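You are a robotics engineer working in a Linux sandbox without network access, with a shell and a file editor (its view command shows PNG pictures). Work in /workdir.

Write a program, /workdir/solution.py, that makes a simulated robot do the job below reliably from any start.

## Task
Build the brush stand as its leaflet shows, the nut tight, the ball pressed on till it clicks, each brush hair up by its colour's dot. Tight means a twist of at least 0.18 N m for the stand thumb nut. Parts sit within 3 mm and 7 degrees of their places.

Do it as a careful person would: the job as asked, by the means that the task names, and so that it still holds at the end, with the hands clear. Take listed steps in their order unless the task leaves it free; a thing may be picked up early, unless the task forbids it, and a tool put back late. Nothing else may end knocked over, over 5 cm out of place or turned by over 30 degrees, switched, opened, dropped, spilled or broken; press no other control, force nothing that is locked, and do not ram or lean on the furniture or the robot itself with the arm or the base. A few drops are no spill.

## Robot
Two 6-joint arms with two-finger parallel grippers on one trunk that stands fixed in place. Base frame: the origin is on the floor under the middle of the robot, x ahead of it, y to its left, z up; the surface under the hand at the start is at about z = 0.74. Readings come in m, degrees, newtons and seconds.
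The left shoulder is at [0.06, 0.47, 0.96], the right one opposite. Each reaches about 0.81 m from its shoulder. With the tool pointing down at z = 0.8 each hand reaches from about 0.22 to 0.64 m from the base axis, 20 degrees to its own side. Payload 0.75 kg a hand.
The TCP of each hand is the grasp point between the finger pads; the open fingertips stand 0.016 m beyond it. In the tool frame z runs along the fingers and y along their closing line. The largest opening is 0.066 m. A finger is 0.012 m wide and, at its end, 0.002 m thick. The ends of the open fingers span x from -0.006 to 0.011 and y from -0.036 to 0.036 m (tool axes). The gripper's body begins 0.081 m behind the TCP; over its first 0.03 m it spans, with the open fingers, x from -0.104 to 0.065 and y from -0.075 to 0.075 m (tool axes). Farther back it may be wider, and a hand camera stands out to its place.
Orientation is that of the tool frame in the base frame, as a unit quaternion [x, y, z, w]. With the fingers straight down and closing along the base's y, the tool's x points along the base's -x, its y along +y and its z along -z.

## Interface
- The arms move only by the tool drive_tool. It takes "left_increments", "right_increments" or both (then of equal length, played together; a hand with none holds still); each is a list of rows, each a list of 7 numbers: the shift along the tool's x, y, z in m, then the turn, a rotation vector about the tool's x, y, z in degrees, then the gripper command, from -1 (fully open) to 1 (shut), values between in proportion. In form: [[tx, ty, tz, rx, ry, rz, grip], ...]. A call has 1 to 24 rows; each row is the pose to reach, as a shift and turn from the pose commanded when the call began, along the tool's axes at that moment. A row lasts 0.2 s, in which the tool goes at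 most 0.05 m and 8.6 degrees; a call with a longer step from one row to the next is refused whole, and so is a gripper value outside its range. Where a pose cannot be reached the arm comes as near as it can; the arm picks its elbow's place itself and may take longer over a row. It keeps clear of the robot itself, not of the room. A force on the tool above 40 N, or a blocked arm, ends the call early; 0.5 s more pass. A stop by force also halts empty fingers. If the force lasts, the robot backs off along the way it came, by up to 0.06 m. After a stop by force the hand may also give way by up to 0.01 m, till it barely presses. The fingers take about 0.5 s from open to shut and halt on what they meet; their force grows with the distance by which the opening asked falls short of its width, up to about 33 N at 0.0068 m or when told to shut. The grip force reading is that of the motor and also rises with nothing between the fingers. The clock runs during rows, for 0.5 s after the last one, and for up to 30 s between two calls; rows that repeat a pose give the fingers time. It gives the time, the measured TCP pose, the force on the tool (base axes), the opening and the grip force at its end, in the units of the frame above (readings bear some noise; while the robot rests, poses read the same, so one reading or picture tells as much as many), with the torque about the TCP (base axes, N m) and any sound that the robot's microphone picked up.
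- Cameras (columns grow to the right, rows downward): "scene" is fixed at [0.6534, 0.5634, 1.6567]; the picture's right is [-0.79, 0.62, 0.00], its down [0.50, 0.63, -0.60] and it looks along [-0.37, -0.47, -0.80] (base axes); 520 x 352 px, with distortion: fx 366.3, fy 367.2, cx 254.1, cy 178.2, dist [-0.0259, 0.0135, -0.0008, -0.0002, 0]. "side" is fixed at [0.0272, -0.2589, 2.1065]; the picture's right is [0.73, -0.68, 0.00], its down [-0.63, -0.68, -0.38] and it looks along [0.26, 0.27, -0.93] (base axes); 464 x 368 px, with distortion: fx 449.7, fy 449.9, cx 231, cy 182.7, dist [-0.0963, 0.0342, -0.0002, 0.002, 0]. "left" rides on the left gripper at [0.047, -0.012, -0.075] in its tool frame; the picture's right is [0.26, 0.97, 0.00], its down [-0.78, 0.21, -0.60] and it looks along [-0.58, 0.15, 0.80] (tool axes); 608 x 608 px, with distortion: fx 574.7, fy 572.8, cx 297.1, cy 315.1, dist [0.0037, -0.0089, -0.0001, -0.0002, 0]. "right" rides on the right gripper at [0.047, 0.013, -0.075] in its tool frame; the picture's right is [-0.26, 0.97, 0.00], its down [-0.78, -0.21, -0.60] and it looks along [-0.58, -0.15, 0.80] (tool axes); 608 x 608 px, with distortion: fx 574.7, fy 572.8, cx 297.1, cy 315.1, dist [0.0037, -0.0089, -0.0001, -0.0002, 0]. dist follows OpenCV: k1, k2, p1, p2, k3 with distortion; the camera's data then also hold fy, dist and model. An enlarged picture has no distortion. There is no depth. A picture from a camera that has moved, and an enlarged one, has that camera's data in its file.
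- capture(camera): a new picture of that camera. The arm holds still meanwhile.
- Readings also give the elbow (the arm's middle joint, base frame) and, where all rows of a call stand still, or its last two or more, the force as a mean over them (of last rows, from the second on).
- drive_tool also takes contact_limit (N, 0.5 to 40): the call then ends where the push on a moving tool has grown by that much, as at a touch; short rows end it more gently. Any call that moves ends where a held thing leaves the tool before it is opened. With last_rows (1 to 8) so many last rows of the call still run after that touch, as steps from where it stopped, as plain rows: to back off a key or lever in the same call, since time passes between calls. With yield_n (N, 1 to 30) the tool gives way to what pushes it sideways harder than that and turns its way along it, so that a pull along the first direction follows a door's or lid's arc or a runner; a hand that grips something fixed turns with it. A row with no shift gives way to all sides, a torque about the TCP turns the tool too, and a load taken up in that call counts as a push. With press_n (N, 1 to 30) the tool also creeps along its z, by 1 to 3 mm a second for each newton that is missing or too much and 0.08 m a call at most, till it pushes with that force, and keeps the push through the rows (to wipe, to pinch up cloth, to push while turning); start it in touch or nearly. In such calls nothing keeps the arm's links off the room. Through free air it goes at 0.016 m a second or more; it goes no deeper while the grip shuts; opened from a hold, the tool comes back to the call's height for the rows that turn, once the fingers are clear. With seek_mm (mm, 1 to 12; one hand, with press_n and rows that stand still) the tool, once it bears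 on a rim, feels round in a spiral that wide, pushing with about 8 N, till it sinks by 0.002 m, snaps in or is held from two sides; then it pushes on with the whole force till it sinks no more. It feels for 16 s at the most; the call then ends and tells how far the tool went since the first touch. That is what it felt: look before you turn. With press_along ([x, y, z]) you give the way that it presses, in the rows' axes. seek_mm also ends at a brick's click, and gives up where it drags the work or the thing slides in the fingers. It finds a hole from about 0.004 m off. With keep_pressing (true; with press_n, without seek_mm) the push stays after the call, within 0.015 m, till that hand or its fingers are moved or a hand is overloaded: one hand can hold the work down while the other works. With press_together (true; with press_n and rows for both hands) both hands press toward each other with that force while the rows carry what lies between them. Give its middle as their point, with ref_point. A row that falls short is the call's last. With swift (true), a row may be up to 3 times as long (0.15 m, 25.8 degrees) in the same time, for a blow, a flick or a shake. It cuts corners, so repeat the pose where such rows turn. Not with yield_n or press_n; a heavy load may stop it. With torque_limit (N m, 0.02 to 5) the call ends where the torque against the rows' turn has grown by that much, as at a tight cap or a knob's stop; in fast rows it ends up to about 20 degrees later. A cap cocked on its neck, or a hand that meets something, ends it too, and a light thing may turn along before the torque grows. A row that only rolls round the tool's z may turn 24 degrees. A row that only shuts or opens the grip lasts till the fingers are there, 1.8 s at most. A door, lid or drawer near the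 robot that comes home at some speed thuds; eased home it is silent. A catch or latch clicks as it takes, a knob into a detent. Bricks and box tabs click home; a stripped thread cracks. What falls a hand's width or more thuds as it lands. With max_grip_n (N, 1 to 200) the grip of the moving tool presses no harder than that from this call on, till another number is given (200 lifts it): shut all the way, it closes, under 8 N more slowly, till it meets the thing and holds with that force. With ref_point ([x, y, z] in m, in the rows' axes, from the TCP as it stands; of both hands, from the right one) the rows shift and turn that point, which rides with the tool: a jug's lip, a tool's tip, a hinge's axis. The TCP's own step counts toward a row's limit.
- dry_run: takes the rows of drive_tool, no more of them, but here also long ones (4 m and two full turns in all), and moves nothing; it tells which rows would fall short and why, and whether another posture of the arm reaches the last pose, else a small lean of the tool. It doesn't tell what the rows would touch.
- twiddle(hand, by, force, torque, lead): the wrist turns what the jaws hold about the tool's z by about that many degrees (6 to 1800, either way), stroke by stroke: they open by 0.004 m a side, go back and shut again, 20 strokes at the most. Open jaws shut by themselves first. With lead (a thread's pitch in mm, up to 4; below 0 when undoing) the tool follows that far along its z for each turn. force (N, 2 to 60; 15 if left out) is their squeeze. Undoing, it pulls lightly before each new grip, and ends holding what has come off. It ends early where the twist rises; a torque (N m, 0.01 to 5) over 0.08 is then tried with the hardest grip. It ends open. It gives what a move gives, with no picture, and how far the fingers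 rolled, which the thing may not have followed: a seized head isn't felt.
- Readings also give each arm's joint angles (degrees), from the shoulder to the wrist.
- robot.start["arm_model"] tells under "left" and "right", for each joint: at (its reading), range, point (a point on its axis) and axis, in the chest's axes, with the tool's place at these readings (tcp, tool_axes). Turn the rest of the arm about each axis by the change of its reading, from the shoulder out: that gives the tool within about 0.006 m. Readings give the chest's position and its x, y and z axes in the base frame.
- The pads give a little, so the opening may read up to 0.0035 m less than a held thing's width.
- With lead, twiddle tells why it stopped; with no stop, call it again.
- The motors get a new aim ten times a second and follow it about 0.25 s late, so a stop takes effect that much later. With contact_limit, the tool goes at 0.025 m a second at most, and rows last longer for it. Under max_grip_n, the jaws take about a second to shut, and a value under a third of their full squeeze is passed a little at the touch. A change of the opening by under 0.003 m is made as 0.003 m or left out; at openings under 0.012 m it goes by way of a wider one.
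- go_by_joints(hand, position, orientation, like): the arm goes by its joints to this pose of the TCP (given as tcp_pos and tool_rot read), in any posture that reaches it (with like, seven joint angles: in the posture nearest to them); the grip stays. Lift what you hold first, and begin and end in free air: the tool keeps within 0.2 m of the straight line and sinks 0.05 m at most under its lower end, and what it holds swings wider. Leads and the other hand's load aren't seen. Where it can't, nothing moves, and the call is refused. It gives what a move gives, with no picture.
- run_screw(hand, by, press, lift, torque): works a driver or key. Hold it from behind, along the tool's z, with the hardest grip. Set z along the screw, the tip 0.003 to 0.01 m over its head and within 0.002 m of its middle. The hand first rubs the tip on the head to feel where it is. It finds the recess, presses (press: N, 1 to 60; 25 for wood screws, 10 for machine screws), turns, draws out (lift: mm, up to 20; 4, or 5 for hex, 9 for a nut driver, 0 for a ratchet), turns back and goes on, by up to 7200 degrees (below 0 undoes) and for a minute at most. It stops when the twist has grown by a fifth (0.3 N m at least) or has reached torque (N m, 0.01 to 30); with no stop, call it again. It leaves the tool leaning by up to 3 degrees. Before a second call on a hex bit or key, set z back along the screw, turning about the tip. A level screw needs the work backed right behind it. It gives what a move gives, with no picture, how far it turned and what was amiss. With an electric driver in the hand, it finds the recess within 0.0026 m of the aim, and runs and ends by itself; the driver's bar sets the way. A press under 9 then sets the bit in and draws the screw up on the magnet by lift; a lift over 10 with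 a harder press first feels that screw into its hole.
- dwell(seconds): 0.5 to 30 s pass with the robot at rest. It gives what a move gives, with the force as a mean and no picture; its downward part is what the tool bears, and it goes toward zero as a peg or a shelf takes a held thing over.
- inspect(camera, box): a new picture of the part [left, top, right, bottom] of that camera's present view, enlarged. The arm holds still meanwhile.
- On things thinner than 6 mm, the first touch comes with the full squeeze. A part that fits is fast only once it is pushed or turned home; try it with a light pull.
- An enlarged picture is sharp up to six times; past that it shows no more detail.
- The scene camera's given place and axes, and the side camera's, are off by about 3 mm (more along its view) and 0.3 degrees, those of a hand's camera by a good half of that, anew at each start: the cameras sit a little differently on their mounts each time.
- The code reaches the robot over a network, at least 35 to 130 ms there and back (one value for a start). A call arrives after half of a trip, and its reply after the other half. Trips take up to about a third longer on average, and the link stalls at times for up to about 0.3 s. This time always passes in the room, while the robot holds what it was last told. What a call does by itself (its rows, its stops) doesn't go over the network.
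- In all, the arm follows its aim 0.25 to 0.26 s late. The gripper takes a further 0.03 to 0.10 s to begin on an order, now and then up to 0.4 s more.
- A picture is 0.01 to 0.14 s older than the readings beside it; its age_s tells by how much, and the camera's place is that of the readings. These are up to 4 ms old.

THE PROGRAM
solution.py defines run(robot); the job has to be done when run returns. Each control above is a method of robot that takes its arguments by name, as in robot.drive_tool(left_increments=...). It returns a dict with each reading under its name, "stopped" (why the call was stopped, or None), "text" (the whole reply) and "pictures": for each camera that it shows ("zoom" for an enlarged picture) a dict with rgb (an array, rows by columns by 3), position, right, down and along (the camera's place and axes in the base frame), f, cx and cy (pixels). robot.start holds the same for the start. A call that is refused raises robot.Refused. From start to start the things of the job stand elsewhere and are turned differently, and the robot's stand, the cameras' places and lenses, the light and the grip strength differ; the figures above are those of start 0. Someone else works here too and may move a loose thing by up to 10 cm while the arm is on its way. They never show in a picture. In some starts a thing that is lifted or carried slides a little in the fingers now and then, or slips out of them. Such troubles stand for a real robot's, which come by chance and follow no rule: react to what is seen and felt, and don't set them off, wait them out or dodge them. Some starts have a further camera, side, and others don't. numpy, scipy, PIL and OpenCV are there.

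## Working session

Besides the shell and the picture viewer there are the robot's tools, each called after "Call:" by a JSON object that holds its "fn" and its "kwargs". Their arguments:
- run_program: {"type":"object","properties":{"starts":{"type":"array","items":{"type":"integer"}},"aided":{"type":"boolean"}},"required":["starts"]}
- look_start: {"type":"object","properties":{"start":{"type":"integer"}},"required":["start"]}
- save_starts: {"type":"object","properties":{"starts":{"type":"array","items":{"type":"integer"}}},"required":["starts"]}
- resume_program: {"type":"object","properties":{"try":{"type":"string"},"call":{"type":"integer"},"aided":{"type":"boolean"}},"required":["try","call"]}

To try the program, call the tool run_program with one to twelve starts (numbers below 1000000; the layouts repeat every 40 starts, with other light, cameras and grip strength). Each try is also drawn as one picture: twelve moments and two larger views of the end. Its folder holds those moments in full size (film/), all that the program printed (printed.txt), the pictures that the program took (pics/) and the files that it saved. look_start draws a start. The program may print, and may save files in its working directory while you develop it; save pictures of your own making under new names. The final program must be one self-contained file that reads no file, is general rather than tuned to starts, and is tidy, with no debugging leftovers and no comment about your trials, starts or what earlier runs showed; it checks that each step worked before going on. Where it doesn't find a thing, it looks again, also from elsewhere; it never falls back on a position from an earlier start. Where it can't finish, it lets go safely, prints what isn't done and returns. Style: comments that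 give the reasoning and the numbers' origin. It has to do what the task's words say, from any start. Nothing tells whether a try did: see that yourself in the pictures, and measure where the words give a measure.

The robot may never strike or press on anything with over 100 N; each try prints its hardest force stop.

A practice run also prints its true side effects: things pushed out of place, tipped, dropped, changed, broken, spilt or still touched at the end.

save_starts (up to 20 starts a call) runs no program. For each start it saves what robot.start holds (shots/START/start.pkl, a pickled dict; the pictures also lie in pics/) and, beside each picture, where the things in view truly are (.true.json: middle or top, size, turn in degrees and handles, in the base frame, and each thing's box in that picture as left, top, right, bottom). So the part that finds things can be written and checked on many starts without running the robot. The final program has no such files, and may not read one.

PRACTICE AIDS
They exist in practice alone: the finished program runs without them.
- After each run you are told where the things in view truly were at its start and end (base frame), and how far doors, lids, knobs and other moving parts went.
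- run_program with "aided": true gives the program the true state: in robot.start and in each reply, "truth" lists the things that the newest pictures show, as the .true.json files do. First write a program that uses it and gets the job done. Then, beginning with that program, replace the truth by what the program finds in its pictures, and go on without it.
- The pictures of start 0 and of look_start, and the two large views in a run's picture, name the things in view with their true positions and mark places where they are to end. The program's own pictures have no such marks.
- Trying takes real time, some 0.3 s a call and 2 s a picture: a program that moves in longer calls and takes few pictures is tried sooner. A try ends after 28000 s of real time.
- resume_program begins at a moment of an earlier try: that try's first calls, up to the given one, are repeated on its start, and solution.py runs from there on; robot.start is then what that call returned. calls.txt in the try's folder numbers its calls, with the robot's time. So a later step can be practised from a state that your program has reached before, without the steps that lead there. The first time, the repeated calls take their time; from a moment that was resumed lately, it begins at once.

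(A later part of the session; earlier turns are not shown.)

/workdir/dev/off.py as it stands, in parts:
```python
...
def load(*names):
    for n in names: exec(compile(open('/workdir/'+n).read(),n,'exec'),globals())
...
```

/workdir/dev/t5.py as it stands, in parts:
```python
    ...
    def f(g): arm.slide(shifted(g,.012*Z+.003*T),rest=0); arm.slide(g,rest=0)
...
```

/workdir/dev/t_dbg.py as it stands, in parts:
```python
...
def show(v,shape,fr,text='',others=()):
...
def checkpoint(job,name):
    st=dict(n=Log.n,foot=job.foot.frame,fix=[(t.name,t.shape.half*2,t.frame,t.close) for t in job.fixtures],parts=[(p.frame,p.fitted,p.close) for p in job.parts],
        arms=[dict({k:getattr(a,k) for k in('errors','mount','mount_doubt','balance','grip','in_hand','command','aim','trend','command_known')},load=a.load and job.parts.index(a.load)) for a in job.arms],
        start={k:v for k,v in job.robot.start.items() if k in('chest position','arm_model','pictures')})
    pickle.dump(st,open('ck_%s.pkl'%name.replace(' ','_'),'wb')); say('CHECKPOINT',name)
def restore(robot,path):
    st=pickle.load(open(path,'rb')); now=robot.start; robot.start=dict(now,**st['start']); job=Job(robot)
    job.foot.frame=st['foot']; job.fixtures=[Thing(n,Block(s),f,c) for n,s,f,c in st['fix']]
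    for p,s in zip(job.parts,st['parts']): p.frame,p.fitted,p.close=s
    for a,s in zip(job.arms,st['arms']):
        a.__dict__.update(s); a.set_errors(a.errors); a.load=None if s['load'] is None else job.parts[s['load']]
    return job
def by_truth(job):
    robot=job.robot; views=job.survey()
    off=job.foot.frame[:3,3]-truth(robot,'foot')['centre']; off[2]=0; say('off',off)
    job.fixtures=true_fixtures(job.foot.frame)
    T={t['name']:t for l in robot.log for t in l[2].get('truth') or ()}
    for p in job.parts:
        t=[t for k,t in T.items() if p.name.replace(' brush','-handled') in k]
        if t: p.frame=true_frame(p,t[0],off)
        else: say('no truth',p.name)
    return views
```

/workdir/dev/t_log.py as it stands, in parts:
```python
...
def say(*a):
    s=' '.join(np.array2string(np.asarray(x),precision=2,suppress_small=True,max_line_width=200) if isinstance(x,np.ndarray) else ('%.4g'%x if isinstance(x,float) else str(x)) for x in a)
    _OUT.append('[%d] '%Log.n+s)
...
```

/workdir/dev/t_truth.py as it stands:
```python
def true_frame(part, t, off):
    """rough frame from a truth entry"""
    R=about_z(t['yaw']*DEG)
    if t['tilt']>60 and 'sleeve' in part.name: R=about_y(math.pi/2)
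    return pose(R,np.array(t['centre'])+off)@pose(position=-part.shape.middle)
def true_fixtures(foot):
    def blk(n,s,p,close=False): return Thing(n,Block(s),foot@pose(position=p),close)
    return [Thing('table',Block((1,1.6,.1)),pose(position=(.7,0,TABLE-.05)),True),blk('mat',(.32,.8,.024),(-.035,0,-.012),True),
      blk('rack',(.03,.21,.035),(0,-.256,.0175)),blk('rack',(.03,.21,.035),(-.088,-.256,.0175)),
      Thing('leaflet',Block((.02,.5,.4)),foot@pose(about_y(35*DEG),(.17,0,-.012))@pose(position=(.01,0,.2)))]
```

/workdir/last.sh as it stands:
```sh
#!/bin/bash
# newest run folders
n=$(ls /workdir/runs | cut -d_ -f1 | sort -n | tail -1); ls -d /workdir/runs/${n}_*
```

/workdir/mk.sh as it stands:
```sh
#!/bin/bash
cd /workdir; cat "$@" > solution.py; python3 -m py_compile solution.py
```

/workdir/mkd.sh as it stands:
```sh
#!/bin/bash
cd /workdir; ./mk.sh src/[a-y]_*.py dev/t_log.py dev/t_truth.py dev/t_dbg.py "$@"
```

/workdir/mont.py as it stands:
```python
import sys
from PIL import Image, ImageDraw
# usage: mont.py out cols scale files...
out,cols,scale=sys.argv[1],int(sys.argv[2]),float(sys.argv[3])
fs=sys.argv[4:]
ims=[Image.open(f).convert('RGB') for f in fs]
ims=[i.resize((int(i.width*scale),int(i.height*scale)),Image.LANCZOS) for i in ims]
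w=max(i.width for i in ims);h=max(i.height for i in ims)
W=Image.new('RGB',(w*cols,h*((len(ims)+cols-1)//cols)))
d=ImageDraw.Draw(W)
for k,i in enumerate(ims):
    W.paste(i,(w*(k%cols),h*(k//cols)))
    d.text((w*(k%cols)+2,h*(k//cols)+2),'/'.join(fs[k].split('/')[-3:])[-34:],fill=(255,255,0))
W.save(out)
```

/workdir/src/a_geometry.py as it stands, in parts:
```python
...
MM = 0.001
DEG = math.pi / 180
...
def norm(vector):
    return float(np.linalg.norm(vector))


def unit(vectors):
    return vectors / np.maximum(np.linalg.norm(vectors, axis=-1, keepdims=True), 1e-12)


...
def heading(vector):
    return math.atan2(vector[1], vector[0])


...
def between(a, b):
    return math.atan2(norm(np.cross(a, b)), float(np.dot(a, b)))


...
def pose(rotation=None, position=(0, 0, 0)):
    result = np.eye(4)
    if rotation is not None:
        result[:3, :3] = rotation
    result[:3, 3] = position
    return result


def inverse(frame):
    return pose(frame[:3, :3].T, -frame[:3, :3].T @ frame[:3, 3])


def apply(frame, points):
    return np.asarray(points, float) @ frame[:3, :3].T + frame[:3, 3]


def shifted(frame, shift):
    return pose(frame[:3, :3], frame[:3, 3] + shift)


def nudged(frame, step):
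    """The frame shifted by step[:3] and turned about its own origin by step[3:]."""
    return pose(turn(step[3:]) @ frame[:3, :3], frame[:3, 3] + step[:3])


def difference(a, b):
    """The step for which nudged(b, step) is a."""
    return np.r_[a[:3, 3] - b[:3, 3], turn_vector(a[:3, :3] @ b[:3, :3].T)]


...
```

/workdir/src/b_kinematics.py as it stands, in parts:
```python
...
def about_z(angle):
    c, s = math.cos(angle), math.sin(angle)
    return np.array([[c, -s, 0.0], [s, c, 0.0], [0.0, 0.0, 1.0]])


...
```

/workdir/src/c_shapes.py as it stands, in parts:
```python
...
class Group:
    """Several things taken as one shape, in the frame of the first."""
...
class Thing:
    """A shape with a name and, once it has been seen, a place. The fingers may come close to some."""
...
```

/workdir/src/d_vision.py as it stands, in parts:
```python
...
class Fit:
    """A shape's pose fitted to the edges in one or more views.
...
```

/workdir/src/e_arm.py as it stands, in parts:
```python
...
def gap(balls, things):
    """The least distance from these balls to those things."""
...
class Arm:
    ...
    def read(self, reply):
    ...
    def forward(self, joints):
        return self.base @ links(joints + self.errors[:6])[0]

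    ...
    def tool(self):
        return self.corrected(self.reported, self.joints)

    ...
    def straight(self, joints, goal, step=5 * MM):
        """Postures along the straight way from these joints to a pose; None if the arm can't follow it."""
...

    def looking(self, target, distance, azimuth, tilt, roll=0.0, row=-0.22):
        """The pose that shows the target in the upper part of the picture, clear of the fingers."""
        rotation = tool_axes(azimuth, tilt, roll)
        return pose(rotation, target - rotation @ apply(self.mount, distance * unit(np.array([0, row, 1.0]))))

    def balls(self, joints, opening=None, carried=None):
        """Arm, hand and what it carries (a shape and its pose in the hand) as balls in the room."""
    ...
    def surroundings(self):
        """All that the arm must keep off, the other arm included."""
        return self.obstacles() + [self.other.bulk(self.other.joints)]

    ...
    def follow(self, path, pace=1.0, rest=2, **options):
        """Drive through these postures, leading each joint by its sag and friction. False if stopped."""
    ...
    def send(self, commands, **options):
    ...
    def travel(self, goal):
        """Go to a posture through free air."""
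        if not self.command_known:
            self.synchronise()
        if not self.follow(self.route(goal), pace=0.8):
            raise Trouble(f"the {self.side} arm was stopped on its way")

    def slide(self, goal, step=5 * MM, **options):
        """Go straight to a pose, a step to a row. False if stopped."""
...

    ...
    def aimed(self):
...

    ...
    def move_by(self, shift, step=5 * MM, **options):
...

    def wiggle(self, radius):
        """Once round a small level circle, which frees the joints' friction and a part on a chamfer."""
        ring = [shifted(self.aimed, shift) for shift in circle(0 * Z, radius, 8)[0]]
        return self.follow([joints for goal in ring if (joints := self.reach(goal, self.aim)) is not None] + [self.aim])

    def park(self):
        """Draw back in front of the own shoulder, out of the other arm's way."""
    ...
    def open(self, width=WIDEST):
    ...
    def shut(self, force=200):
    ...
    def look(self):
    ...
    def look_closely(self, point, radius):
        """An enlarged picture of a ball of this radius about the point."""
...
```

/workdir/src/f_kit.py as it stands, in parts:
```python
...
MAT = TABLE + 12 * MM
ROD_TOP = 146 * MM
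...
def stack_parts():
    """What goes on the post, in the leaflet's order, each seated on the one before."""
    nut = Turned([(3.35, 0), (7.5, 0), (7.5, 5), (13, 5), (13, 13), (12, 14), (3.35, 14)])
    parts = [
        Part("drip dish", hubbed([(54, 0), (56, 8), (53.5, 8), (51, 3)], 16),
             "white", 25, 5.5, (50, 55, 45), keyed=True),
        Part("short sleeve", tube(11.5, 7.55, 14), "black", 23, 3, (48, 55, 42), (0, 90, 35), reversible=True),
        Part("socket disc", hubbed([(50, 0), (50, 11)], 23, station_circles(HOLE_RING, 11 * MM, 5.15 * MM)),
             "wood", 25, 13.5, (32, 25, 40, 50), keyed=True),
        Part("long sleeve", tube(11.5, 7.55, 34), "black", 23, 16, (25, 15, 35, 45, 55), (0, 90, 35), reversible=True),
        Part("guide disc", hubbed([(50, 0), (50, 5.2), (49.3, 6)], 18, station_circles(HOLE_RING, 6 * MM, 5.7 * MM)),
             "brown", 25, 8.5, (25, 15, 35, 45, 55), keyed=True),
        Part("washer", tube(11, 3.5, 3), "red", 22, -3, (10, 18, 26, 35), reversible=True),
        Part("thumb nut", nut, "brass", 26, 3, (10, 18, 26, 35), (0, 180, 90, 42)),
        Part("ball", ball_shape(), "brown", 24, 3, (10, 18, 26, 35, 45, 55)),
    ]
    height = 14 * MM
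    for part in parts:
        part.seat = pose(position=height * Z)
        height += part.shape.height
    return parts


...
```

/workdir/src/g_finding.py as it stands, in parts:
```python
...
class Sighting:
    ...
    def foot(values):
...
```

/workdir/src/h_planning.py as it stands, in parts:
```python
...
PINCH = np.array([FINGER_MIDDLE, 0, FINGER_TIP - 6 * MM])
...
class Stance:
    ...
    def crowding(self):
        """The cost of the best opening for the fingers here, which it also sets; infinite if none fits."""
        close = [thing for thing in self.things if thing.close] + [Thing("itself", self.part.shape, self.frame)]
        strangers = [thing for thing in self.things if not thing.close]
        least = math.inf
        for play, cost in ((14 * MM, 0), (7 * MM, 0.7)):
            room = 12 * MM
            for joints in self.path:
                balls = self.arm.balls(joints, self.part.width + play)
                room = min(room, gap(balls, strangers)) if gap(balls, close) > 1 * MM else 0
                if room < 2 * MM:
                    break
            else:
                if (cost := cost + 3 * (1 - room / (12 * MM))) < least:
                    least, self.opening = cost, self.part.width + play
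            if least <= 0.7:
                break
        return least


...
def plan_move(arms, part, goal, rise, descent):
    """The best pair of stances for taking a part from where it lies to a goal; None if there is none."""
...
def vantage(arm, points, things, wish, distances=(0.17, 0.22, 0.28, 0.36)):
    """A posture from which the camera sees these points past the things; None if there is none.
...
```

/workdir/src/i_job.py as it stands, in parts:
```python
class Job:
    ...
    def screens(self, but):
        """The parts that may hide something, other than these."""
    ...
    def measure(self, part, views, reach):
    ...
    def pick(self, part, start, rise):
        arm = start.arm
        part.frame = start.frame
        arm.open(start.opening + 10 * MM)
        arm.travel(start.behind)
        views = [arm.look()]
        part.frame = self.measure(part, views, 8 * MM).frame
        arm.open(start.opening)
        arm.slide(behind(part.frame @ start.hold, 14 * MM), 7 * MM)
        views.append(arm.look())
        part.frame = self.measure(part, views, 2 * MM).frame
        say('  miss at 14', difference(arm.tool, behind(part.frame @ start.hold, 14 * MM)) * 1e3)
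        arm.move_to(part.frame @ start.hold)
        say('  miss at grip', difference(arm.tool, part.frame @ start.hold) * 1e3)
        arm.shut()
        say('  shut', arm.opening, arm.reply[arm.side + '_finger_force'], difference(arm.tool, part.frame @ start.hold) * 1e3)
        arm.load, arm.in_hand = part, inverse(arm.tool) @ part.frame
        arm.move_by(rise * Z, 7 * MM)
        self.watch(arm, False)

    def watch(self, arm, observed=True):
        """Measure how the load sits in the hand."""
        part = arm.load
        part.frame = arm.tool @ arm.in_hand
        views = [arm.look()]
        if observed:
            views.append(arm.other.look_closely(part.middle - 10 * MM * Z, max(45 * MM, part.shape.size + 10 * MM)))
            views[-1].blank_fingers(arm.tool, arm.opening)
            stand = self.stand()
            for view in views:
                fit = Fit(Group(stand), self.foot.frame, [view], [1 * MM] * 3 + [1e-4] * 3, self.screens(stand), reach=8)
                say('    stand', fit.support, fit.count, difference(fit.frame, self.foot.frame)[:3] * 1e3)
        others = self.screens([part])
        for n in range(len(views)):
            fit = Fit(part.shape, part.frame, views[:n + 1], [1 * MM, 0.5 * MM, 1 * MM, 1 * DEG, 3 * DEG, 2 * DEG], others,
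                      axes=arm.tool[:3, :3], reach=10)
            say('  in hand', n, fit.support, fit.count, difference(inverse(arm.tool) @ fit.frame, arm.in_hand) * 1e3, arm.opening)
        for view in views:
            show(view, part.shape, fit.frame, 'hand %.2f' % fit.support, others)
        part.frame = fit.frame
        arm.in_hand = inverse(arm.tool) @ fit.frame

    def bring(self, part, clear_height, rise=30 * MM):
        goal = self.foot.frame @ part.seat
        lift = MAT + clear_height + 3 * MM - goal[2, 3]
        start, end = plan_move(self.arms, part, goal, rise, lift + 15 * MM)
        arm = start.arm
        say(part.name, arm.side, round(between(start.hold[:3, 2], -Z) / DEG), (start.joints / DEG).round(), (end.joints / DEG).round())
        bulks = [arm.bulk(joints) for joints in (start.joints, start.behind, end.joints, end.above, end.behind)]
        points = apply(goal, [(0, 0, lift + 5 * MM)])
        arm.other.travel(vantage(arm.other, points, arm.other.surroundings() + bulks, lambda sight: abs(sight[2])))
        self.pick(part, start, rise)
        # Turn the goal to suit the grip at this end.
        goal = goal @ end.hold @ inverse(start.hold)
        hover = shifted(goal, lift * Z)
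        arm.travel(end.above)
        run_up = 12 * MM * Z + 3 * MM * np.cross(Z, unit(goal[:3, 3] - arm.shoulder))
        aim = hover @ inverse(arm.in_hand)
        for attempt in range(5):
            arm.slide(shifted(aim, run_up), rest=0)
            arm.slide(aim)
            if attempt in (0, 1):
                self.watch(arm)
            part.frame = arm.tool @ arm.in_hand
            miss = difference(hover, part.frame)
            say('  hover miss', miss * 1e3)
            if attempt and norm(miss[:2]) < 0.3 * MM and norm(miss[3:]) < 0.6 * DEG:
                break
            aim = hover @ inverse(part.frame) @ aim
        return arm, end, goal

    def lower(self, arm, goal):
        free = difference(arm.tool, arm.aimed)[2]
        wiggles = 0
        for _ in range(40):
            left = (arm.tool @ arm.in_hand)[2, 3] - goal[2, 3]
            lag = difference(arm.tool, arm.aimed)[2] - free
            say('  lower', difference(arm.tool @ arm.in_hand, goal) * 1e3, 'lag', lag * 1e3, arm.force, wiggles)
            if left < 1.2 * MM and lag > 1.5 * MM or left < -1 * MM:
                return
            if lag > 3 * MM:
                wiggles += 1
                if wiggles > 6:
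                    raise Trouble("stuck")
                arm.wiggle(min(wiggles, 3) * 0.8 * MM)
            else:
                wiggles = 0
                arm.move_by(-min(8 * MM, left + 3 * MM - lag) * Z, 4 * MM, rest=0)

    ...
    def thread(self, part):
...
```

```bash
cd /workdir && head -3 runs/016_start3/calls.txt; tail -2 runs/016_start3/calls.txt; python - <<'E'
s=open('src/i_job.py').read()
old=s[s.index("    def watch(self"):s.index("    def lower(self")]
s=s.replace(old,'''    def watch(self, arm):
        """Measure how the load sits in the hand."""
        part = arm.load
        view = arm.look()
        others = self.screens([part])
        fit = Fit(part.shape, arm.tool @ arm.in_hand, [view], [1 * MM, 0.5 * MM, 1 * MM, 1 * DEG, 3 * DEG, 2 * DEG], others,
                  axes=arm.tool[:3, :3], reach=10)
        say('  in hand', fit.support, fit.count, difference(inverse(arm.tool) @ fit.frame, arm.in_hand) * 1e3, arm.opening)
        show(view, part.shape, fit.frame, 'hand %.2f' % fit.support, others)
        part.frame = fit.frame
        arm.in_hand = inverse(arm.tool) @ fit.frame
        return view

    def stand_shift(self, view):
        stand = self.stand()
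        fit = Fit(Group(stand), self.foot.frame, [view], [0.5 * MM] * 3 + [1e-4] * 3, self.screens(stand), reach=8)
        say('    stand', fit.support, fit.count, difference(fit.frame, self.foot.frame)[:3] * 1e3)
        show(view, Group(stand), fit.frame, 'stand', self.screens(stand))
        return (fit.frame - self.foot.frame)[:3, 3] * (fit.hits > 60)

    def bring(self, part, clear_height, rise=30 * MM):
        goal = self.foot.frame @ part.seat
        lift = MAT + clear_height + 3 * MM - goal[2, 3]
        start, end = plan_move(self.arms, part, goal, rise, lift + 15 * MM)
        arm = start.arm
        say(part.name, arm.side, round(between(start.hold[:3, 2], -Z) / DEG), (start.joints / DEG).round(), (end.joints / DEG).round())
        arm.other.park()
        self.pick(part, start, rise)
        # Turn the goal to suit the grip at this end.
        goal = goal @ end.hold @ inverse(start.hold)
        arm.travel(end.above)
        goal = shifted(goal, self.stand_shift(self.watch(arm)))
        arm.home_in(shifted(goal, lift * Z))
        return arm, end, goal

''')
s=s.replace("self.watch(arm, False)","self.watch(arm)")
s=s.replace("if left < 1.2 * MM and","if left < 1.2 * MM + max(0, -arm.load.floor) and")
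open('src/i_job.py','w').write(s)
s=open('src/e_arm.py').read()
s=s.replace('''    def wiggle(self''','''    def home_in(self, goal, tolerance=0.45 * MM):
        """Bring the load to a pose from above.

        Each arrival scatters by half a millimetre, and friction spoils small corrections.
        So it arrives anew, always from the same side, until one arrival is good.
        """
        aim = goal @ inverse(self.in_hand)
        run_up = 12 * MM * Z + 4 * MM * np.cross(Z, unit(goal[:3, 3] - self.shoulder))
        for attempt in range(1, 11):
            self.slide(shifted(aim, run_up), 7 * MM, rest=0)
            self.slide(aim, 3 * MM, rest=0)
            here = self.tool @ self.in_hand
            miss = difference(goal, here)
            say('  hover miss', miss * 1e3)
            if norm(miss[:2]) < tolerance and abs(miss[2]) < 1.5 * MM and norm(miss[3:]) < 0.8 * DEG:
                return
            aim = nudged(here, miss * max(1 / attempt, 0.4)) @ inverse(here) @ aim

    def wiggle(self''')
open('src/e_arm.py','w').write(s)
s=open('src/f_kit.py').read()
s=s.replace('"red", 22, -3,','"red", 22, -1,').replace('"brass", 26, 3, (10, 18, 26, 35)','"brass", 26, 2, (20,)')
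open('src/f_kit.py','w').write(s)
E
cat > dev/t6.py <<'E'
def main(robot):
    job=restore(robot,'/workdir/runs/016_start3/ck_guide_disc.pkl')
    job.stack[5].frame=job.stack[5].frame
    job.thread(job.stack[5]); checkpoint(job,'washer')
    nut=job.stack[6]; PINCH[0]=0
    arm,end,goal=job.bring(nut,ROD_TOP); o=arm.other; top=apply(job.foot.frame,.14*Z)
    o.travel(vantage(o,[top],o.surroundings(),lambda s:abs(s[2]),(.22,.28)))
    def peek(t): show(o.look_closely(top,.035),None,None,t)
    def st(t): say(t,difference(arm.tool@arm.in_hand,goal)[:3]*1e3,'lag',difference(arm.tool,arm.aimed)[2]*1e3,arm.force,float(arm.moment@arm.tool[:3,2]),arm.opening,(arm.command-arm.joints)[5]/DEG,[l for l in arm.reply['text'].split('\n') if 'ound' in l])
    checkpoint(job,'nuthover'); peek('hover'); st('hover')
    for k in range(4):
        arm.move_by(-2*MM*Z,rest=0); st('down')
    peek('down')
    def roll(a):
        n=math.ceil(abs(a)/20); c=arm.command; arm.send([c+np.eye(6)[5]*a*DEG*k/n for k in range(1,n+1)]); arm.aim=arm.aim+np.eye(6)[5]*a*DEG; st('roll %d'%a)
    roll(-45); peek('back')
    for k in range(3): roll(30)
    peek('fwd')
    for k in range(4):
        arm.open(.036); st('open'); peek('open'); roll(-90); arm.shut(8); st('shut'); roll(45); roll(45)
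    peek('end')
E
./mkd.sh dev/t6.py
```

```text
1 0.8 s go_by_joints
2 5.5 s drive_tool
3 6.3 s go_by_joints
310 477.8 s drive_tool
311 480.7 s drive_tool
```

Call:
{"fn": "resume_program", "kwargs": {"try": "016_start3", "call": 275}}

```text
start 3: the program crashed; ended at 481 s after 31 calls; force stops 0; side effects: stand foot is still touched; picture: runs/019_start3/film.png
truly, at the start (base frame, m): brush stand foot middle [0.465, 0.01, 0.825], turned -90.0 degrees; drip dish middle [0.36, 0.185, 0.76], turned -90.0 degrees; short sleeve middle [0.466, 0.244, 0.759], turned -91.0 degrees; socket disc middle [0.317, 0.39, 0.763], turned 142.0 degrees; long sleeve middle [0.621, 0.242, 0.751], turned 89.0 degrees; guide disc middle [0.537, 0.332, 0.761], turned -93.0 degrees; fibre washer middle [0.325, 0.055, 0.761], turned -90.0 degrees; red-handled brush middle [0.467, -0.219, 0.847], turned -90.0 degrees; orange-handled brush middle [0.377, -0.275, 0.847], turned -90.0 degrees; yellow-handled brush middle [0.465, -0.329, 0.847], turned -90.0 degrees; green-handled brush middle [0.377, -0.163, 0.847], turned -90.0 degrees; blue-handled brush middle [0.377, -0.327, 0.847], turned -90.0 degrees; purple-handled brush middle [0.467, -0.163, 0.847], turned -90.0 degrees; black-handled brush middle [0.377, -0.219, 0.847], turned -90.0 degrees; white-handled brush middle [0.465, -0.273, 0.847], turned -90.0 degrees; stand thumb nut middle [0.325, -0.01, 0.759], turned -90.0 degrees
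truly, at the end (base frame, m): brush stand foot middle [0.465, 0.01, 0.825], turned -90.0 degrees; drip dish middle [0.465, 0.01, 0.774], turned 180.0 degrees; short sleeve middle [0.465, 0.009, 0.789], turned -60.0 degrees; socket disc middle [0.465, 0.01, 0.807], turned -90.0 degrees; long sleeve middle [0.465, 0.011, 0.836], turned -46.0 degrees; guide disc middle [0.465, 0.01, 0.862], turned -90.0 degrees; fibre washer middle [0.326, 0.055, 0.761], turned -90.0 degrees; red-handled brush middle [0.467, -0.219, 0.847], turned -90.0 degrees; orange-handled brush middle [0.377, -0.275, 0.847], turned -90.0 degrees; yellow-handled brush middle [0.465, -0.329, 0.847], turned -90.0 degrees; green-handled brush middle [0.377, -0.163, 0.847], turned -90.0 degrees; blue-handled brush middle [0.377, -0.327, 0.847], turned -90.0 degrees; purple-handled brush middle [0.467, -0.163, 0.847], turned -90.0 degrees; black-handled brush middle [0.377, -0.219, 0.847], turned -90.0 degrees; white-handled brush middle [0.465, -0.273, 0.847], turned -90.0 degrees; stand thumb nut middle [0.325, -0.01, 0.759], turned -90.0 degrees
Traceback (most recent call last):
  File "solution.py", line 1410, in run
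    try: main(robot)
         ~~~~^^^^^^^
  File "solution.py", line 1459, in main
    job.thread(job.stack[5]); checkpoint(job,'washer')
    ~~~~~~~~~~^^^^^^^^^^^^^^
  File "solution.py", line 1376, in thread
    self.lower(arm, goal)
    ~~~~~~~~~~^^^^^^^^^^^
  File "solution.py", line 1361, in lower
    raise Trouble("stuck")
<run_path>.Trouble: stuck
```

```bash
cd /workdir && d=$(./last.sh); cat $d/out.txt | cut -c1-150; python mont.py /tmp/m1.png 5 0.5 $(ls $d/dbg_*.jpg | tail -15)
```

```text
[0] washer left 26 [-51.  33. 105. -39.  25.  71.] [-48.  38.  69.  -2.  45.   2.]
[4]   measure washer 0.9889 90 [-0.79 -1.7   0.07 -6.3   1.25  0.  ]
[7]   measure washer 0.9777 179 [-0.08  0.01  0.   -1.79 -1.64  0.2 ]
[7]   miss at 14 [-0.37  0.99  0.39  0.4   0.72  0.44]
[8]   miss at grip [ 0.57 -0.64 -0.15  0.99 -0.36  0.38]
[9]   shut 0.0297 33.1 [ 0.66 -0.75 -0.05 -1.76  2.45 -0.27]
[10] STOPPED drive_tool stopped in row 5 (left hand): the held thing left the tool; the commanded pose is now the measured one
[11]   in hand 0.2399 42 [ 0.65  0.44 -0.03 -0.82 -7.91  1.59] 0
[14]   in hand 0.3152 40 [  0.68  -0.03  -0.55   5.99  55.02 -12.27] 0
[14]     stand 0.7877 254 [-0.61 -0.26  0.16]
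[16]   hover miss [-0.25 -0.99  0.13  2.76  0.45  0.85]
[18]   hover miss [-1.07 -0.07 -0.3   0.16 -0.36  0.36]
[20]   hover miss [-0.13 -0.85 -0.82 -3.58  0.98 -1.49]
[22]   hover miss [ 0.44 -0.22  0.66 -5.57  2.5   0.6 ]
[24]   hover miss [ 0.06 -0.14 -0.36  4.52 -0.34  1.34]
[24]   lower [-0.06  0.14 30.36 -4.52  0.34 -1.34] lag 0 [ 1.2 -0.9  4.9] 0
[25]   lower [  1.34  -1.16  29.13 -12.87  -6.96  -0.53] lag 6.759 [ 3.  -2.8 10.5] 0
[26]   lower [  1.87  -2.36  29.36 -11.94 -11.98   4.51] lag 6.987 [ 10.3 -11.8  -1. ] 1
[27]   lower [  1.93  -2.58  29.34  -9.94 -11.12  -1.83] lag 6.971 [ 10.8 -10.9   3.4] 2
[28]   lower [  2.54  -3.28  27.81 -14.38  -7.93   4.03] lag 5.434 [ 14.8 -16.5   1.1] 3
[29]   lower [  2.    -2.84  29.25 -12.29 -13.9    2.91] lag 6.874 [ 13.3 -12.6   0. ] 4
[30]   lower [  1.63  -2.    29.32 -10.29  -6.07  -0.17] lag 6.953 [ 11.5 -13.4   1.2] 5
[31]   lower [ 2.18 -1.76 29.33 -9.57 -8.08  3.16] lag 6.965 [ 12.4 -13.2   0.9] 6
```

View /tmp/m1.png

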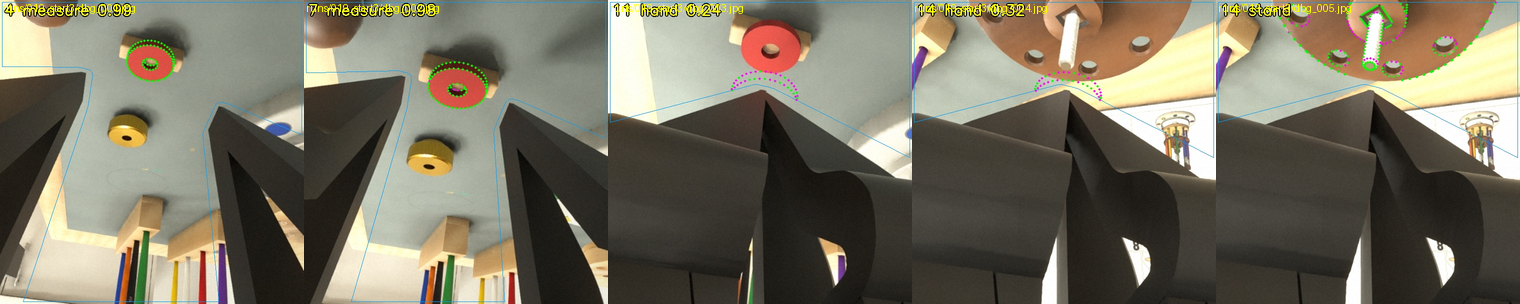

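```bash
cd /workdir && python - <<'E'
s=open('src/h_planning.py').read()
s=s.replace('''        close = [thing for thing in self.things if thing.close] + [Thing("itself", self.part.shape, self.frame)]
''','''        if gap(self.arm.balls(self.joints, self.part.width), self.things) < 1 * MM:
            return math.inf
        close = [thing for thing in self.things if thing.close] + [Thing("itself", self.part.shape, self.frame)]
''')
open('src/h_planning.py','w').write(s)
s=open('dev/t_truth.py').read()
s=s.replace("      blk('rack',(.03,.21,.035),(0,","      blk('rest',(.032,.007,.008),(-.14,.045,.004)),blk('rack',(.03,.21,.035),(0,")
open('dev/t_truth.py','w').write(s)
s=open('dev/t6.py').read()
s=s.replace("job.stack[5].frame=job.stack[5].frame","job.fixtures=true_fixtures(job.foot.frame)")
open('dev/t6.py','w').write(s)
s=open('src/i_job.py').read()
s=s.replace('''        goal = self.foot.frame @ part.seat
''','''        # Fingertips that reach below a part stop it short of its seat.
        goal = shifted(self.foot.frame @ part.seat, max(0, 1.2 * MM - part.floor) * Z)
''').replace(" + max(0, -arm.load.floor) and"," and")
open('src/i_job.py','w').write(s)
E
./mkd.sh dev/t6.py
```

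```text
(no output)
```

Call:
{"fn": "resume_program", "kwargs": {"try": "016_start3", "call": 275}}

```text
start 3: the program ran to its end; ended at 565 s after 99 calls; force stops 0; side effects: none; picture: runs/020_start3/film.png
truly, at the start (base frame, m): brush stand foot middle [0.465, 0.01, 0.825], turned -90.0 degrees; drip dish middle [0.36, 0.185, 0.76], turned -90.0 degrees; short sleeve middle [0.466, 0.244, 0.759], turned -91.0 degrees; socket disc middle [0.317, 0.39, 0.763], turned 142.0 degrees; long sleeve middle [0.621, 0.242, 0.751], turned 89.0 degrees; guide disc middle [0.537, 0.332, 0.761], turned -93.0 degrees; fibre washer middle [0.325, 0.055, 0.761], turned -90.0 degrees; red-handled brush middle [0.467, -0.219, 0.847], turned -90.0 degrees; orange-handled brush middle [0.377, -0.275, 0.847], turned -90.0 degrees; yellow-handled brush middle [0.465, -0.329, 0.847], turned -90.0 degrees; green-handled brush middle [0.377, -0.163, 0.847], turned -90.0 degrees; blue-handled brush middle [0.377, -0.327, 0.847], turned -90.0 degrees; purple-handled brush middle [0.467, -0.163, 0.847], turned -90.0 degrees; black-handled brush middle [0.377, -0.219, 0.847], turned -90.0 degrees; white-handled brush middle [0.465, -0.273, 0.847], turned -90.0 degrees; stand thumb nut middle [0.325, -0.01, 0.759], turned -90.0 degrees
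truly, at the end (base frame, m): brush stand foot middle [0.465, 0.01, 0.825], turned -90.0 degrees; drip dish middle [0.465, 0.01, 0.774], turned 180.0 degrees; socket disc middle [0.465, 0.01, 0.807], turned -90.0 degrees; long sleeve middle [0.465, 0.01, 0.836], turned -47.0 degrees; guide disc middle [0.465, 0.01, 0.862], turned -90.0 degrees; fibre washer middle [0.465, 0.01, 0.872], turned -129.0 degrees; red-handled brush middle [0.467, -0.219, 0.847], turned -90.0 degrees; orange-handled brush middle [0.377, -0.275, 0.847], turned -90.0 degrees; yellow-handled brush middle [0.465, -0.329, 0.847], turned -90.0 degrees; green-handled brush middle [0.377, -0.163, 0.847], turned -90.0 degrees; blue-handled brush middle [0.377, -0.327, 0.847], turned -90.0 degrees; purple-handled brush middle [0.467, -0.163, 0.847], turned -90.0 degrees; black-handled brush middle [0.377, -0.219, 0.847], turned -90.0 degrees; white-handled brush middle [0.465, -0.273, 0.847], turned -90.0 degrees; stand thumb nut middle [0.465, 0.01, 0.886], turned -156.0 degrees; ball knob middle [0.279, 0.076, 0.763], turned 66.0 degrees
```

```bash
cd /workdir && d=$(./last.sh); cat $d/out.txt | cut -c1-150; python mont.py /tmp/m1.png 5 0.5 $(ls $d/dbg_*.jpg | tail -15)
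```

```text
[0] washer left 26 [-66.  35. 100.  37.  34. -86.] [-48.  38.  69.  -2.  45.   2.]
[4]   measure washer 0.989 91 [ 0.07 -1.45  0.3  -2.   -1.38 -0.  ]
[7]   measure washer 0.9553 180 [-0.13 -0.06  0.21 -0.38  2.14 -0.08]
[7]   miss at 14 [-1.51 -0.42  0.1   1.87 -5.99 -3.94]
[8]   miss at grip [ 0.67 -0.11 -0.11 -2.97  1.18  2.57]
[9]   shut 0.0207 32.8 [ 0.67 -0.11 -0.11 -2.97  1.18  2.57]
[11]   in hand 0.9085 56 [-0.13 -0.79  0.21 -1.24 -1.73  2.42] 0.0207
[13]   in hand 0.8872 57 [-0.13  0.07 -0.16  1.38  0.61 -2.68] 0.0207
[13]     stand 0.7673 265 [-0.55 -0.43  0.45]
[15]   hover miss [-0.56 -1.32  0.6  -4.7  -1.2  -5.54]
[17]   hover miss [ 0.72  0.81 -0.86  1.42  1.16  2.3 ]
[19]   hover miss [-0.12 -0.8  -0.26  0.61 -0.75  2.64]
[21]   hover miss [-0.07  0.27 -0.35  3.83  2.54  5.32]
[21]   lower [ 0.07 -0.27 28.15 -3.83 -2.54 -5.32] lag 0 [ 1.3 -1.3  4.2] 0
[22]   lower [-0.09 -0.34 19.84 -4.35 -2.26 -4.12] lag -0.3129 [ 2.2 -0.7  4.4] 0
[23]   lower [-0.06 -0.43 11.72 -4.48 -2.12 -4.7 ] lag -0.4305 [ 3.  -2.6  4.3] 0
[24]   lower [-0.07 -0.17  5.42 -7.98 -4.69 -5.26] lag 1.261 [ 1.9 -2.2  4.5] 0
[25]   lower [-0.   -0.49 -0.39 -6.73 -5.26 -3.45] lag 2.61 [ 1.7 -0.6  5.7] 0
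[28]   measure washer 0.8831 77 [-0.21 -0.15 -2.35 -2.68 -0.02 -0.  ]
[28] CHECKPOINT washer
[28] thumb nut left 20 [-61.  41.  89.  -0.  29.  -2.] [-48.  42.  61.  -2.  56.   2.]
[32]   measure thumb nut 0.9259 135 [-0.63 -0.85  0.67  7.06  4.09  0.  ]
[35]   measure thumb nut 0.9149 271 [-0.05 -0.02 -0.01 -1.25  1.23  0.22]
[35]   miss at 14 [ 0.69  0.57  0.21 -2.86 -3.67  3.66]
[36]   miss at grip [ 0.06  0.52  0.4   0.43  1.11 -1.54]
[37]   shut 0.0244 32.7 [ 0.63 -1.58  0.47 -0.75  1.16 -8.97]
[39]   in hand 0.9867 75 [-1.55 -0.81  0.74 -1.2  -1.08  1.74] 0.0244
[41]   in hand 0.9865 75 [-0.13 -0.06  0.01 -1.89 -2.01  2.72] 0.0244
[41]     stand 0.6149 295 [-0.49 -0.26  0.53]
[43]   hover miss [ 0.35 -2.31  0.49 -1.16 -2.07 -3.39]
[45]   hover miss [-0.33  0.41  0.2  -0.43  2.66  4.98]
[47]   hover miss [ 0.44  0.33  1.45  0.21  1.83 -2.07]
[49]   hover miss [ 0.41  0.98 -1.14 -1.6   2.71 -2.6 ]
[51]   hover miss [-0.84  0.67 -0.78  2.27 -0.87  5.7 ]
[53]   hover miss [-0.75 -0.88  0.27  0.18  1.73 -2.12]
[55]   hover miss [ 0.59 -0.19  0.58 -1.25  0.93  5.18]
[57]   hover miss [ 0.39 -0.93  0.62 -2.65 -3.59  0.22]
[59]   hover miss [-0.45  0.32  0.39  0.14 -2.27  1.05]
[61]   hover miss [-0.32 -0.47  0.91 -2.48 -3.28  0.87]
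[62] CHECKPOINT nuthover
[63] hover [ 0.32  0.47 26.09] lag -2.044 [ 0.9 -1.4  3.4] 0.01337 0.0244 -0.5904 []
[64] down [ 0.75  0.13 25.38] lag -0.7586 [ 0.5 -1.2  4.3] -0.02746 0.0244 -0.584 []
[65] down [ 0.53  0.29 22.59] lag -1.548 [ 2.4 -1.1  4.8] -0.01326 0.0244 -0.5776 []
[66] down [ 0.23 -0.04 21.3 ] lag -0.8389 [ 1.3 -1.9  4.6] -0.0154 0.0244 -0.5712 []
[67] down [ 0.26 -0.16 19.  ] lag -1.141 [ 2.7 -0.4  4.9] 0.006585 0.0244 -0.5647 []
[69] roll -45 [-0.9  -1.3  16.09] lag -4.514 [-9.7 10.9 -1.2] 0.07639 0.0244 -0.6647 []
[71] roll 30 [-1.1  -0.06 15.84] lag -4.392 [-10.2  12.3  -1.3] -0.06308 0.0244 0.4353 []
[72] roll 30 [-0.47  0.68 15.9 ] lag -4.213 [-1.3  2.4 -0.1] 0.04045 0.0244 0.1353 []
[73] roll 30 [ 1.07  1.61 15.98] lag -4.303 [ 4.2 -3.4  5.6] -0.1229 0.0244 0.9353 []
[75] open [ 1.45  1.4  16.09] lag -4.209 [-8.9 10.3 -1. ] -0.02411 0.0354 0.03525 []
[77] roll -90 [-1.42 -2.34 16.5 ] lag -4.113 [ 2.9 -2.7  1.7] 0.003075 0.0354 -0.2647 []
[78] shut [ 2.47  3.05 15.18] lag -5.389 [-1.1  3.7  3.4] 0.05332 0.0165 -0.2647 []
[79] roll 45 [ 0.4  -0.8  18.11] lag -2.041 [-6.6  7.  -0.5] -0.03561 0.0053 -0.06475 []
[80] roll 45 [ 1.01 -1.24 18.65] lag -1.67 [ 1.1 -2.5  4.6] 0.04039 0.0057 -0.1647 []
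[81] open [ 4.59  0.31 19.39] lag -0.9738 [ 1.2 -0.9  3. ] 0.08438 0.0359 -0.1647 []
[83] roll -90 [-1.43 -1.48 16.58] lag -4.026 [-4.8  6.   1.9] 0.01714 0.0359 -0.5647 []
[84] shut [ 3.13  2.97 15.19] lag -5.401 [-1.6  3.5  3.2] 0.05028 0.0165 0.03525 []
[85] STOPPED drive_tool stopped in row 3 (left hand): the held thing left the tool; the commanded pose is now the measured one
[85] roll 45 [ 0.1  -0.38 18.  ] lag 0.366 [ 2.4 -2.4  0.2] 0.02177 0.0055 0 []
[86] roll 45 [ 0.91 -0.99 18.58] lag 0.7814 [ 5.6 -6.8  3.6] -0.0499 0.0057 0.9 []
[87] open [ 6.26  1.77 20.9 ] lag 3.049 [ 4.8 -3.8  1.5] -0.007262 0.0359 0.2 []
[89] roll -90 [ 1.8  -1.07 20.29] lag 2.17 [ 2.5 -4.1  2.4] 0.053 0.0359 -0.4 []
[90] shut [ 3.07 -0.54 21.69] lag 3.554 [ 1.4 -0.9  2.3] 0.05632 0 0.1 []
[91] roll 45 [ 3.46  1.37 21.31] lag 3.663 [ 1.  -0.9  2.6] 0.01104 0 0.6 []
[92] roll 45 [ 5.2   3.49 20.5 ] lag 2.687 [-7.   8.4 -2.1] 0.006855 0 0.6 []
[93] open [ 6.4   3.14 21.92] lag 4.081 [-5.8  6.6  0.2] 0.006817 0.0361 0.3 []
[95] roll -90 [ 2.11 -1.09 20.9 ] lag 2.758 [ 4.8 -5.2  2.7] -0.06354 0.0361 -0.1 []
[96] shut [ 3.04 -1.01 21.88] lag 3.737 [ 8.3 -7.8  6.9] 0.04658 0 -0.1 []
[97] roll 45 [ 3.06  0.55 21.6 ] lag 3.936 [ 3.1 -4.1  1.6] -0.01405 0 0.3 []
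[98] roll 45 [ 5.1   3.12 21.6 ] lag 3.778 [-5.3  6.7 -0.3] -0.02776 0 0.7 []
```

View /tmp/m1.png

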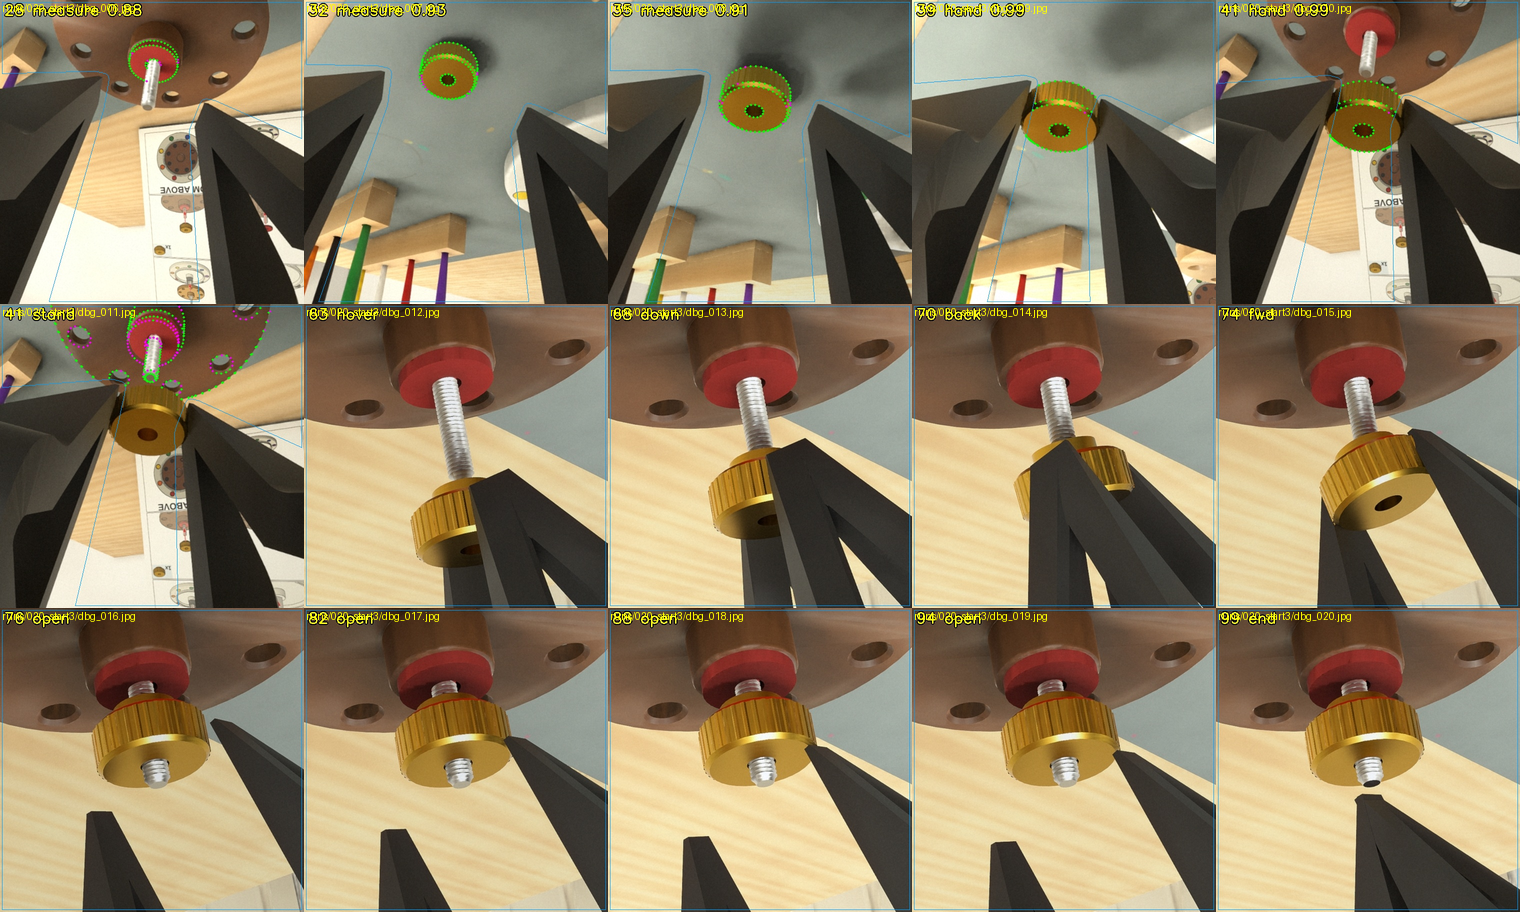

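```bash
cd /workdir && python - <<'E'
s=open('src/e_arm.py').read()
s=s.replace('''    def looking(self''','''    def arc(self, joints, centre, angle):
        """Postures that turn the tool about the upright through centre, as far as the arm can follow."""
        start, path = self.forward(joints), [joints]
        for part in np.linspace(0, angle, math.ceil(abs(angle) / (6 * DEG)) + 1)[1:]:
            step = self.straight(path[-1], pose(about_z(part), centre) @ shifted(start, -centre), 15 * MM)
            if step is None:
                break
            path += step
        return path[1:]

    def looking(self''')
open('src/e_arm.py','w').write(s)
E
cat > dev/t6.py <<'E'
def main(robot):
    job=restore(robot,'/workdir/runs/020_start3/ck_nuthover.pkl')
    nut=job.stack[6]; arm,o=job.arms; top=apply(job.foot.frame,.135*Z); goal=job.foot.frame@nut.seat
    def peek(t): show(o.look_closely(top,.03),None,None,t)
    def st(t):
        here=arm.tool@arm.in_hand
        say(t,difference(here,goal)[:3]*1e3,'az %.1f'%(heading(arm.tool[:3,1])/DEG),'lag %.1f %.2f'%tuple(difference(arm.tool,arm.aimed)[[2,5]]*(1e3,1/DEG)),arm.force,arm.moment,'%.2f'%float(arm.moment@arm.tool[:3,2]),arm.opening,[l for l in arm.reply['text'].split('\n') if 'ound' in l])
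    for k in range(7):
        arm.move_by(-(4 if k<5 else 2.5)*MM*Z,2*MM,rest=0); st('down')
    peek('down')
    def go(a):
        c=(arm.aimed@arm.in_hand)[:3,3]; arm.follow(arm.arc(arm.aim,c,a*DEG),rest=0); st('turn %d'%a)
    go(-45); peek('fwd')
    for k in range(5):
        arm.open(.036); st('open'); go(45)
        nut.frame=arm.tool@arm.in_hand; f=job.measure(nut,[arm.look()],2*MM); say('nut',difference(f.frame,goal)[:3]*1e3,[(t['centre'],t['yaw']) for t in robot.log[-1][2]['truth'] if 'nut' in t['name']]); peek('open')
        go(45); arm.shut(10); st('shut'); go(-45); go(-45)
    checkpoint(job,'turning')
E
./mkd.sh dev/t6.py
```

```text
(no output)
```

Call:
{"fn": "resume_program", "kwargs": {"try": "020_start3", "call": 337, "aided": true}}

```text
start 3: the program ran to its end; ended at 592 s after 50 calls; force stops 0; side effects: stand nut is still touched; picture: runs/021_start3/film.png
truly, at the start (base frame, m): brush stand foot middle [0.465, 0.01, 0.825], turned -90.0 degrees; drip dish middle [0.36, 0.185, 0.76], turned -90.0 degrees; short sleeve middle [0.466, 0.244, 0.759], turned -91.0 degrees; socket disc middle [0.317, 0.39, 0.763], turned 142.0 degrees; long sleeve middle [0.621, 0.242, 0.751], turned 89.0 degrees; guide disc middle [0.537, 0.332, 0.761], turned -93.0 degrees; fibre washer middle [0.325, 0.055, 0.761], turned -90.0 degrees; red-handled brush middle [0.467, -0.219, 0.847], turned -90.0 degrees; orange-handled brush middle [0.377, -0.275, 0.847], turned -90.0 degrees; yellow-handled brush middle [0.465, -0.329, 0.847], turned -90.0 degrees; green-handled brush middle [0.377, -0.163, 0.847], turned -90.0 degrees; blue-handled brush middle [0.377, -0.327, 0.847], turned -90.0 degrees; purple-handled brush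 middle [0.467, -0.163, 0.847], turned -90.0 degrees; black-handled brush middle [0.377, -0.219, 0.847], turned -90.0 degrees; white-handled brush middle [0.465, -0.273, 0.847], turned -90.0 degrees; stand thumb nut middle [0.325, -0.01, 0.759], turned -90.0 degrees
truly, at the end (base frame, m): brush stand foot middle [0.465, 0.01, 0.825], turned -90.0 degrees; drip dish middle [0.465, 0.01, 0.774], turned 180.0 degrees; socket disc middle [0.465, 0.01, 0.807], turned -91.0 degrees; long sleeve middle [0.465, 0.01, 0.836], turned -47.0 degrees; guide disc middle [0.465, 0.01, 0.862], turned -90.0 degrees; fibre washer middle [0.465, 0.01, 0.872], turned -129.0 degrees; red-handled brush middle [0.467, -0.219, 0.847], turned -90.0 degrees; orange-handled brush middle [0.377, -0.275, 0.847], turned -90.0 degrees; yellow-handled brush middle [0.465, -0.329, 0.847], turned -90.0 degrees; green-handled brush middle [0.377, -0.163, 0.847], turned -90.0 degrees; blue-handled brush middle [0.377, -0.327, 0.847], turned -90.0 degrees; purple-handled brush middle [0.467, -0.163, 0.847], turned -90.0 degrees; black-handled brush middle [0.377, -0.219, 0.847], turned -90.0 degrees; white-handled brush middle [0.465, -0.273, 0.847], turned -90.0 degrees; stand thumb nut middle [0.465, 0.01, 0.885], turned 144.0 degrees; ball knob middle [0.279, 0.076, 0.763], turned 66.0 degrees
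```

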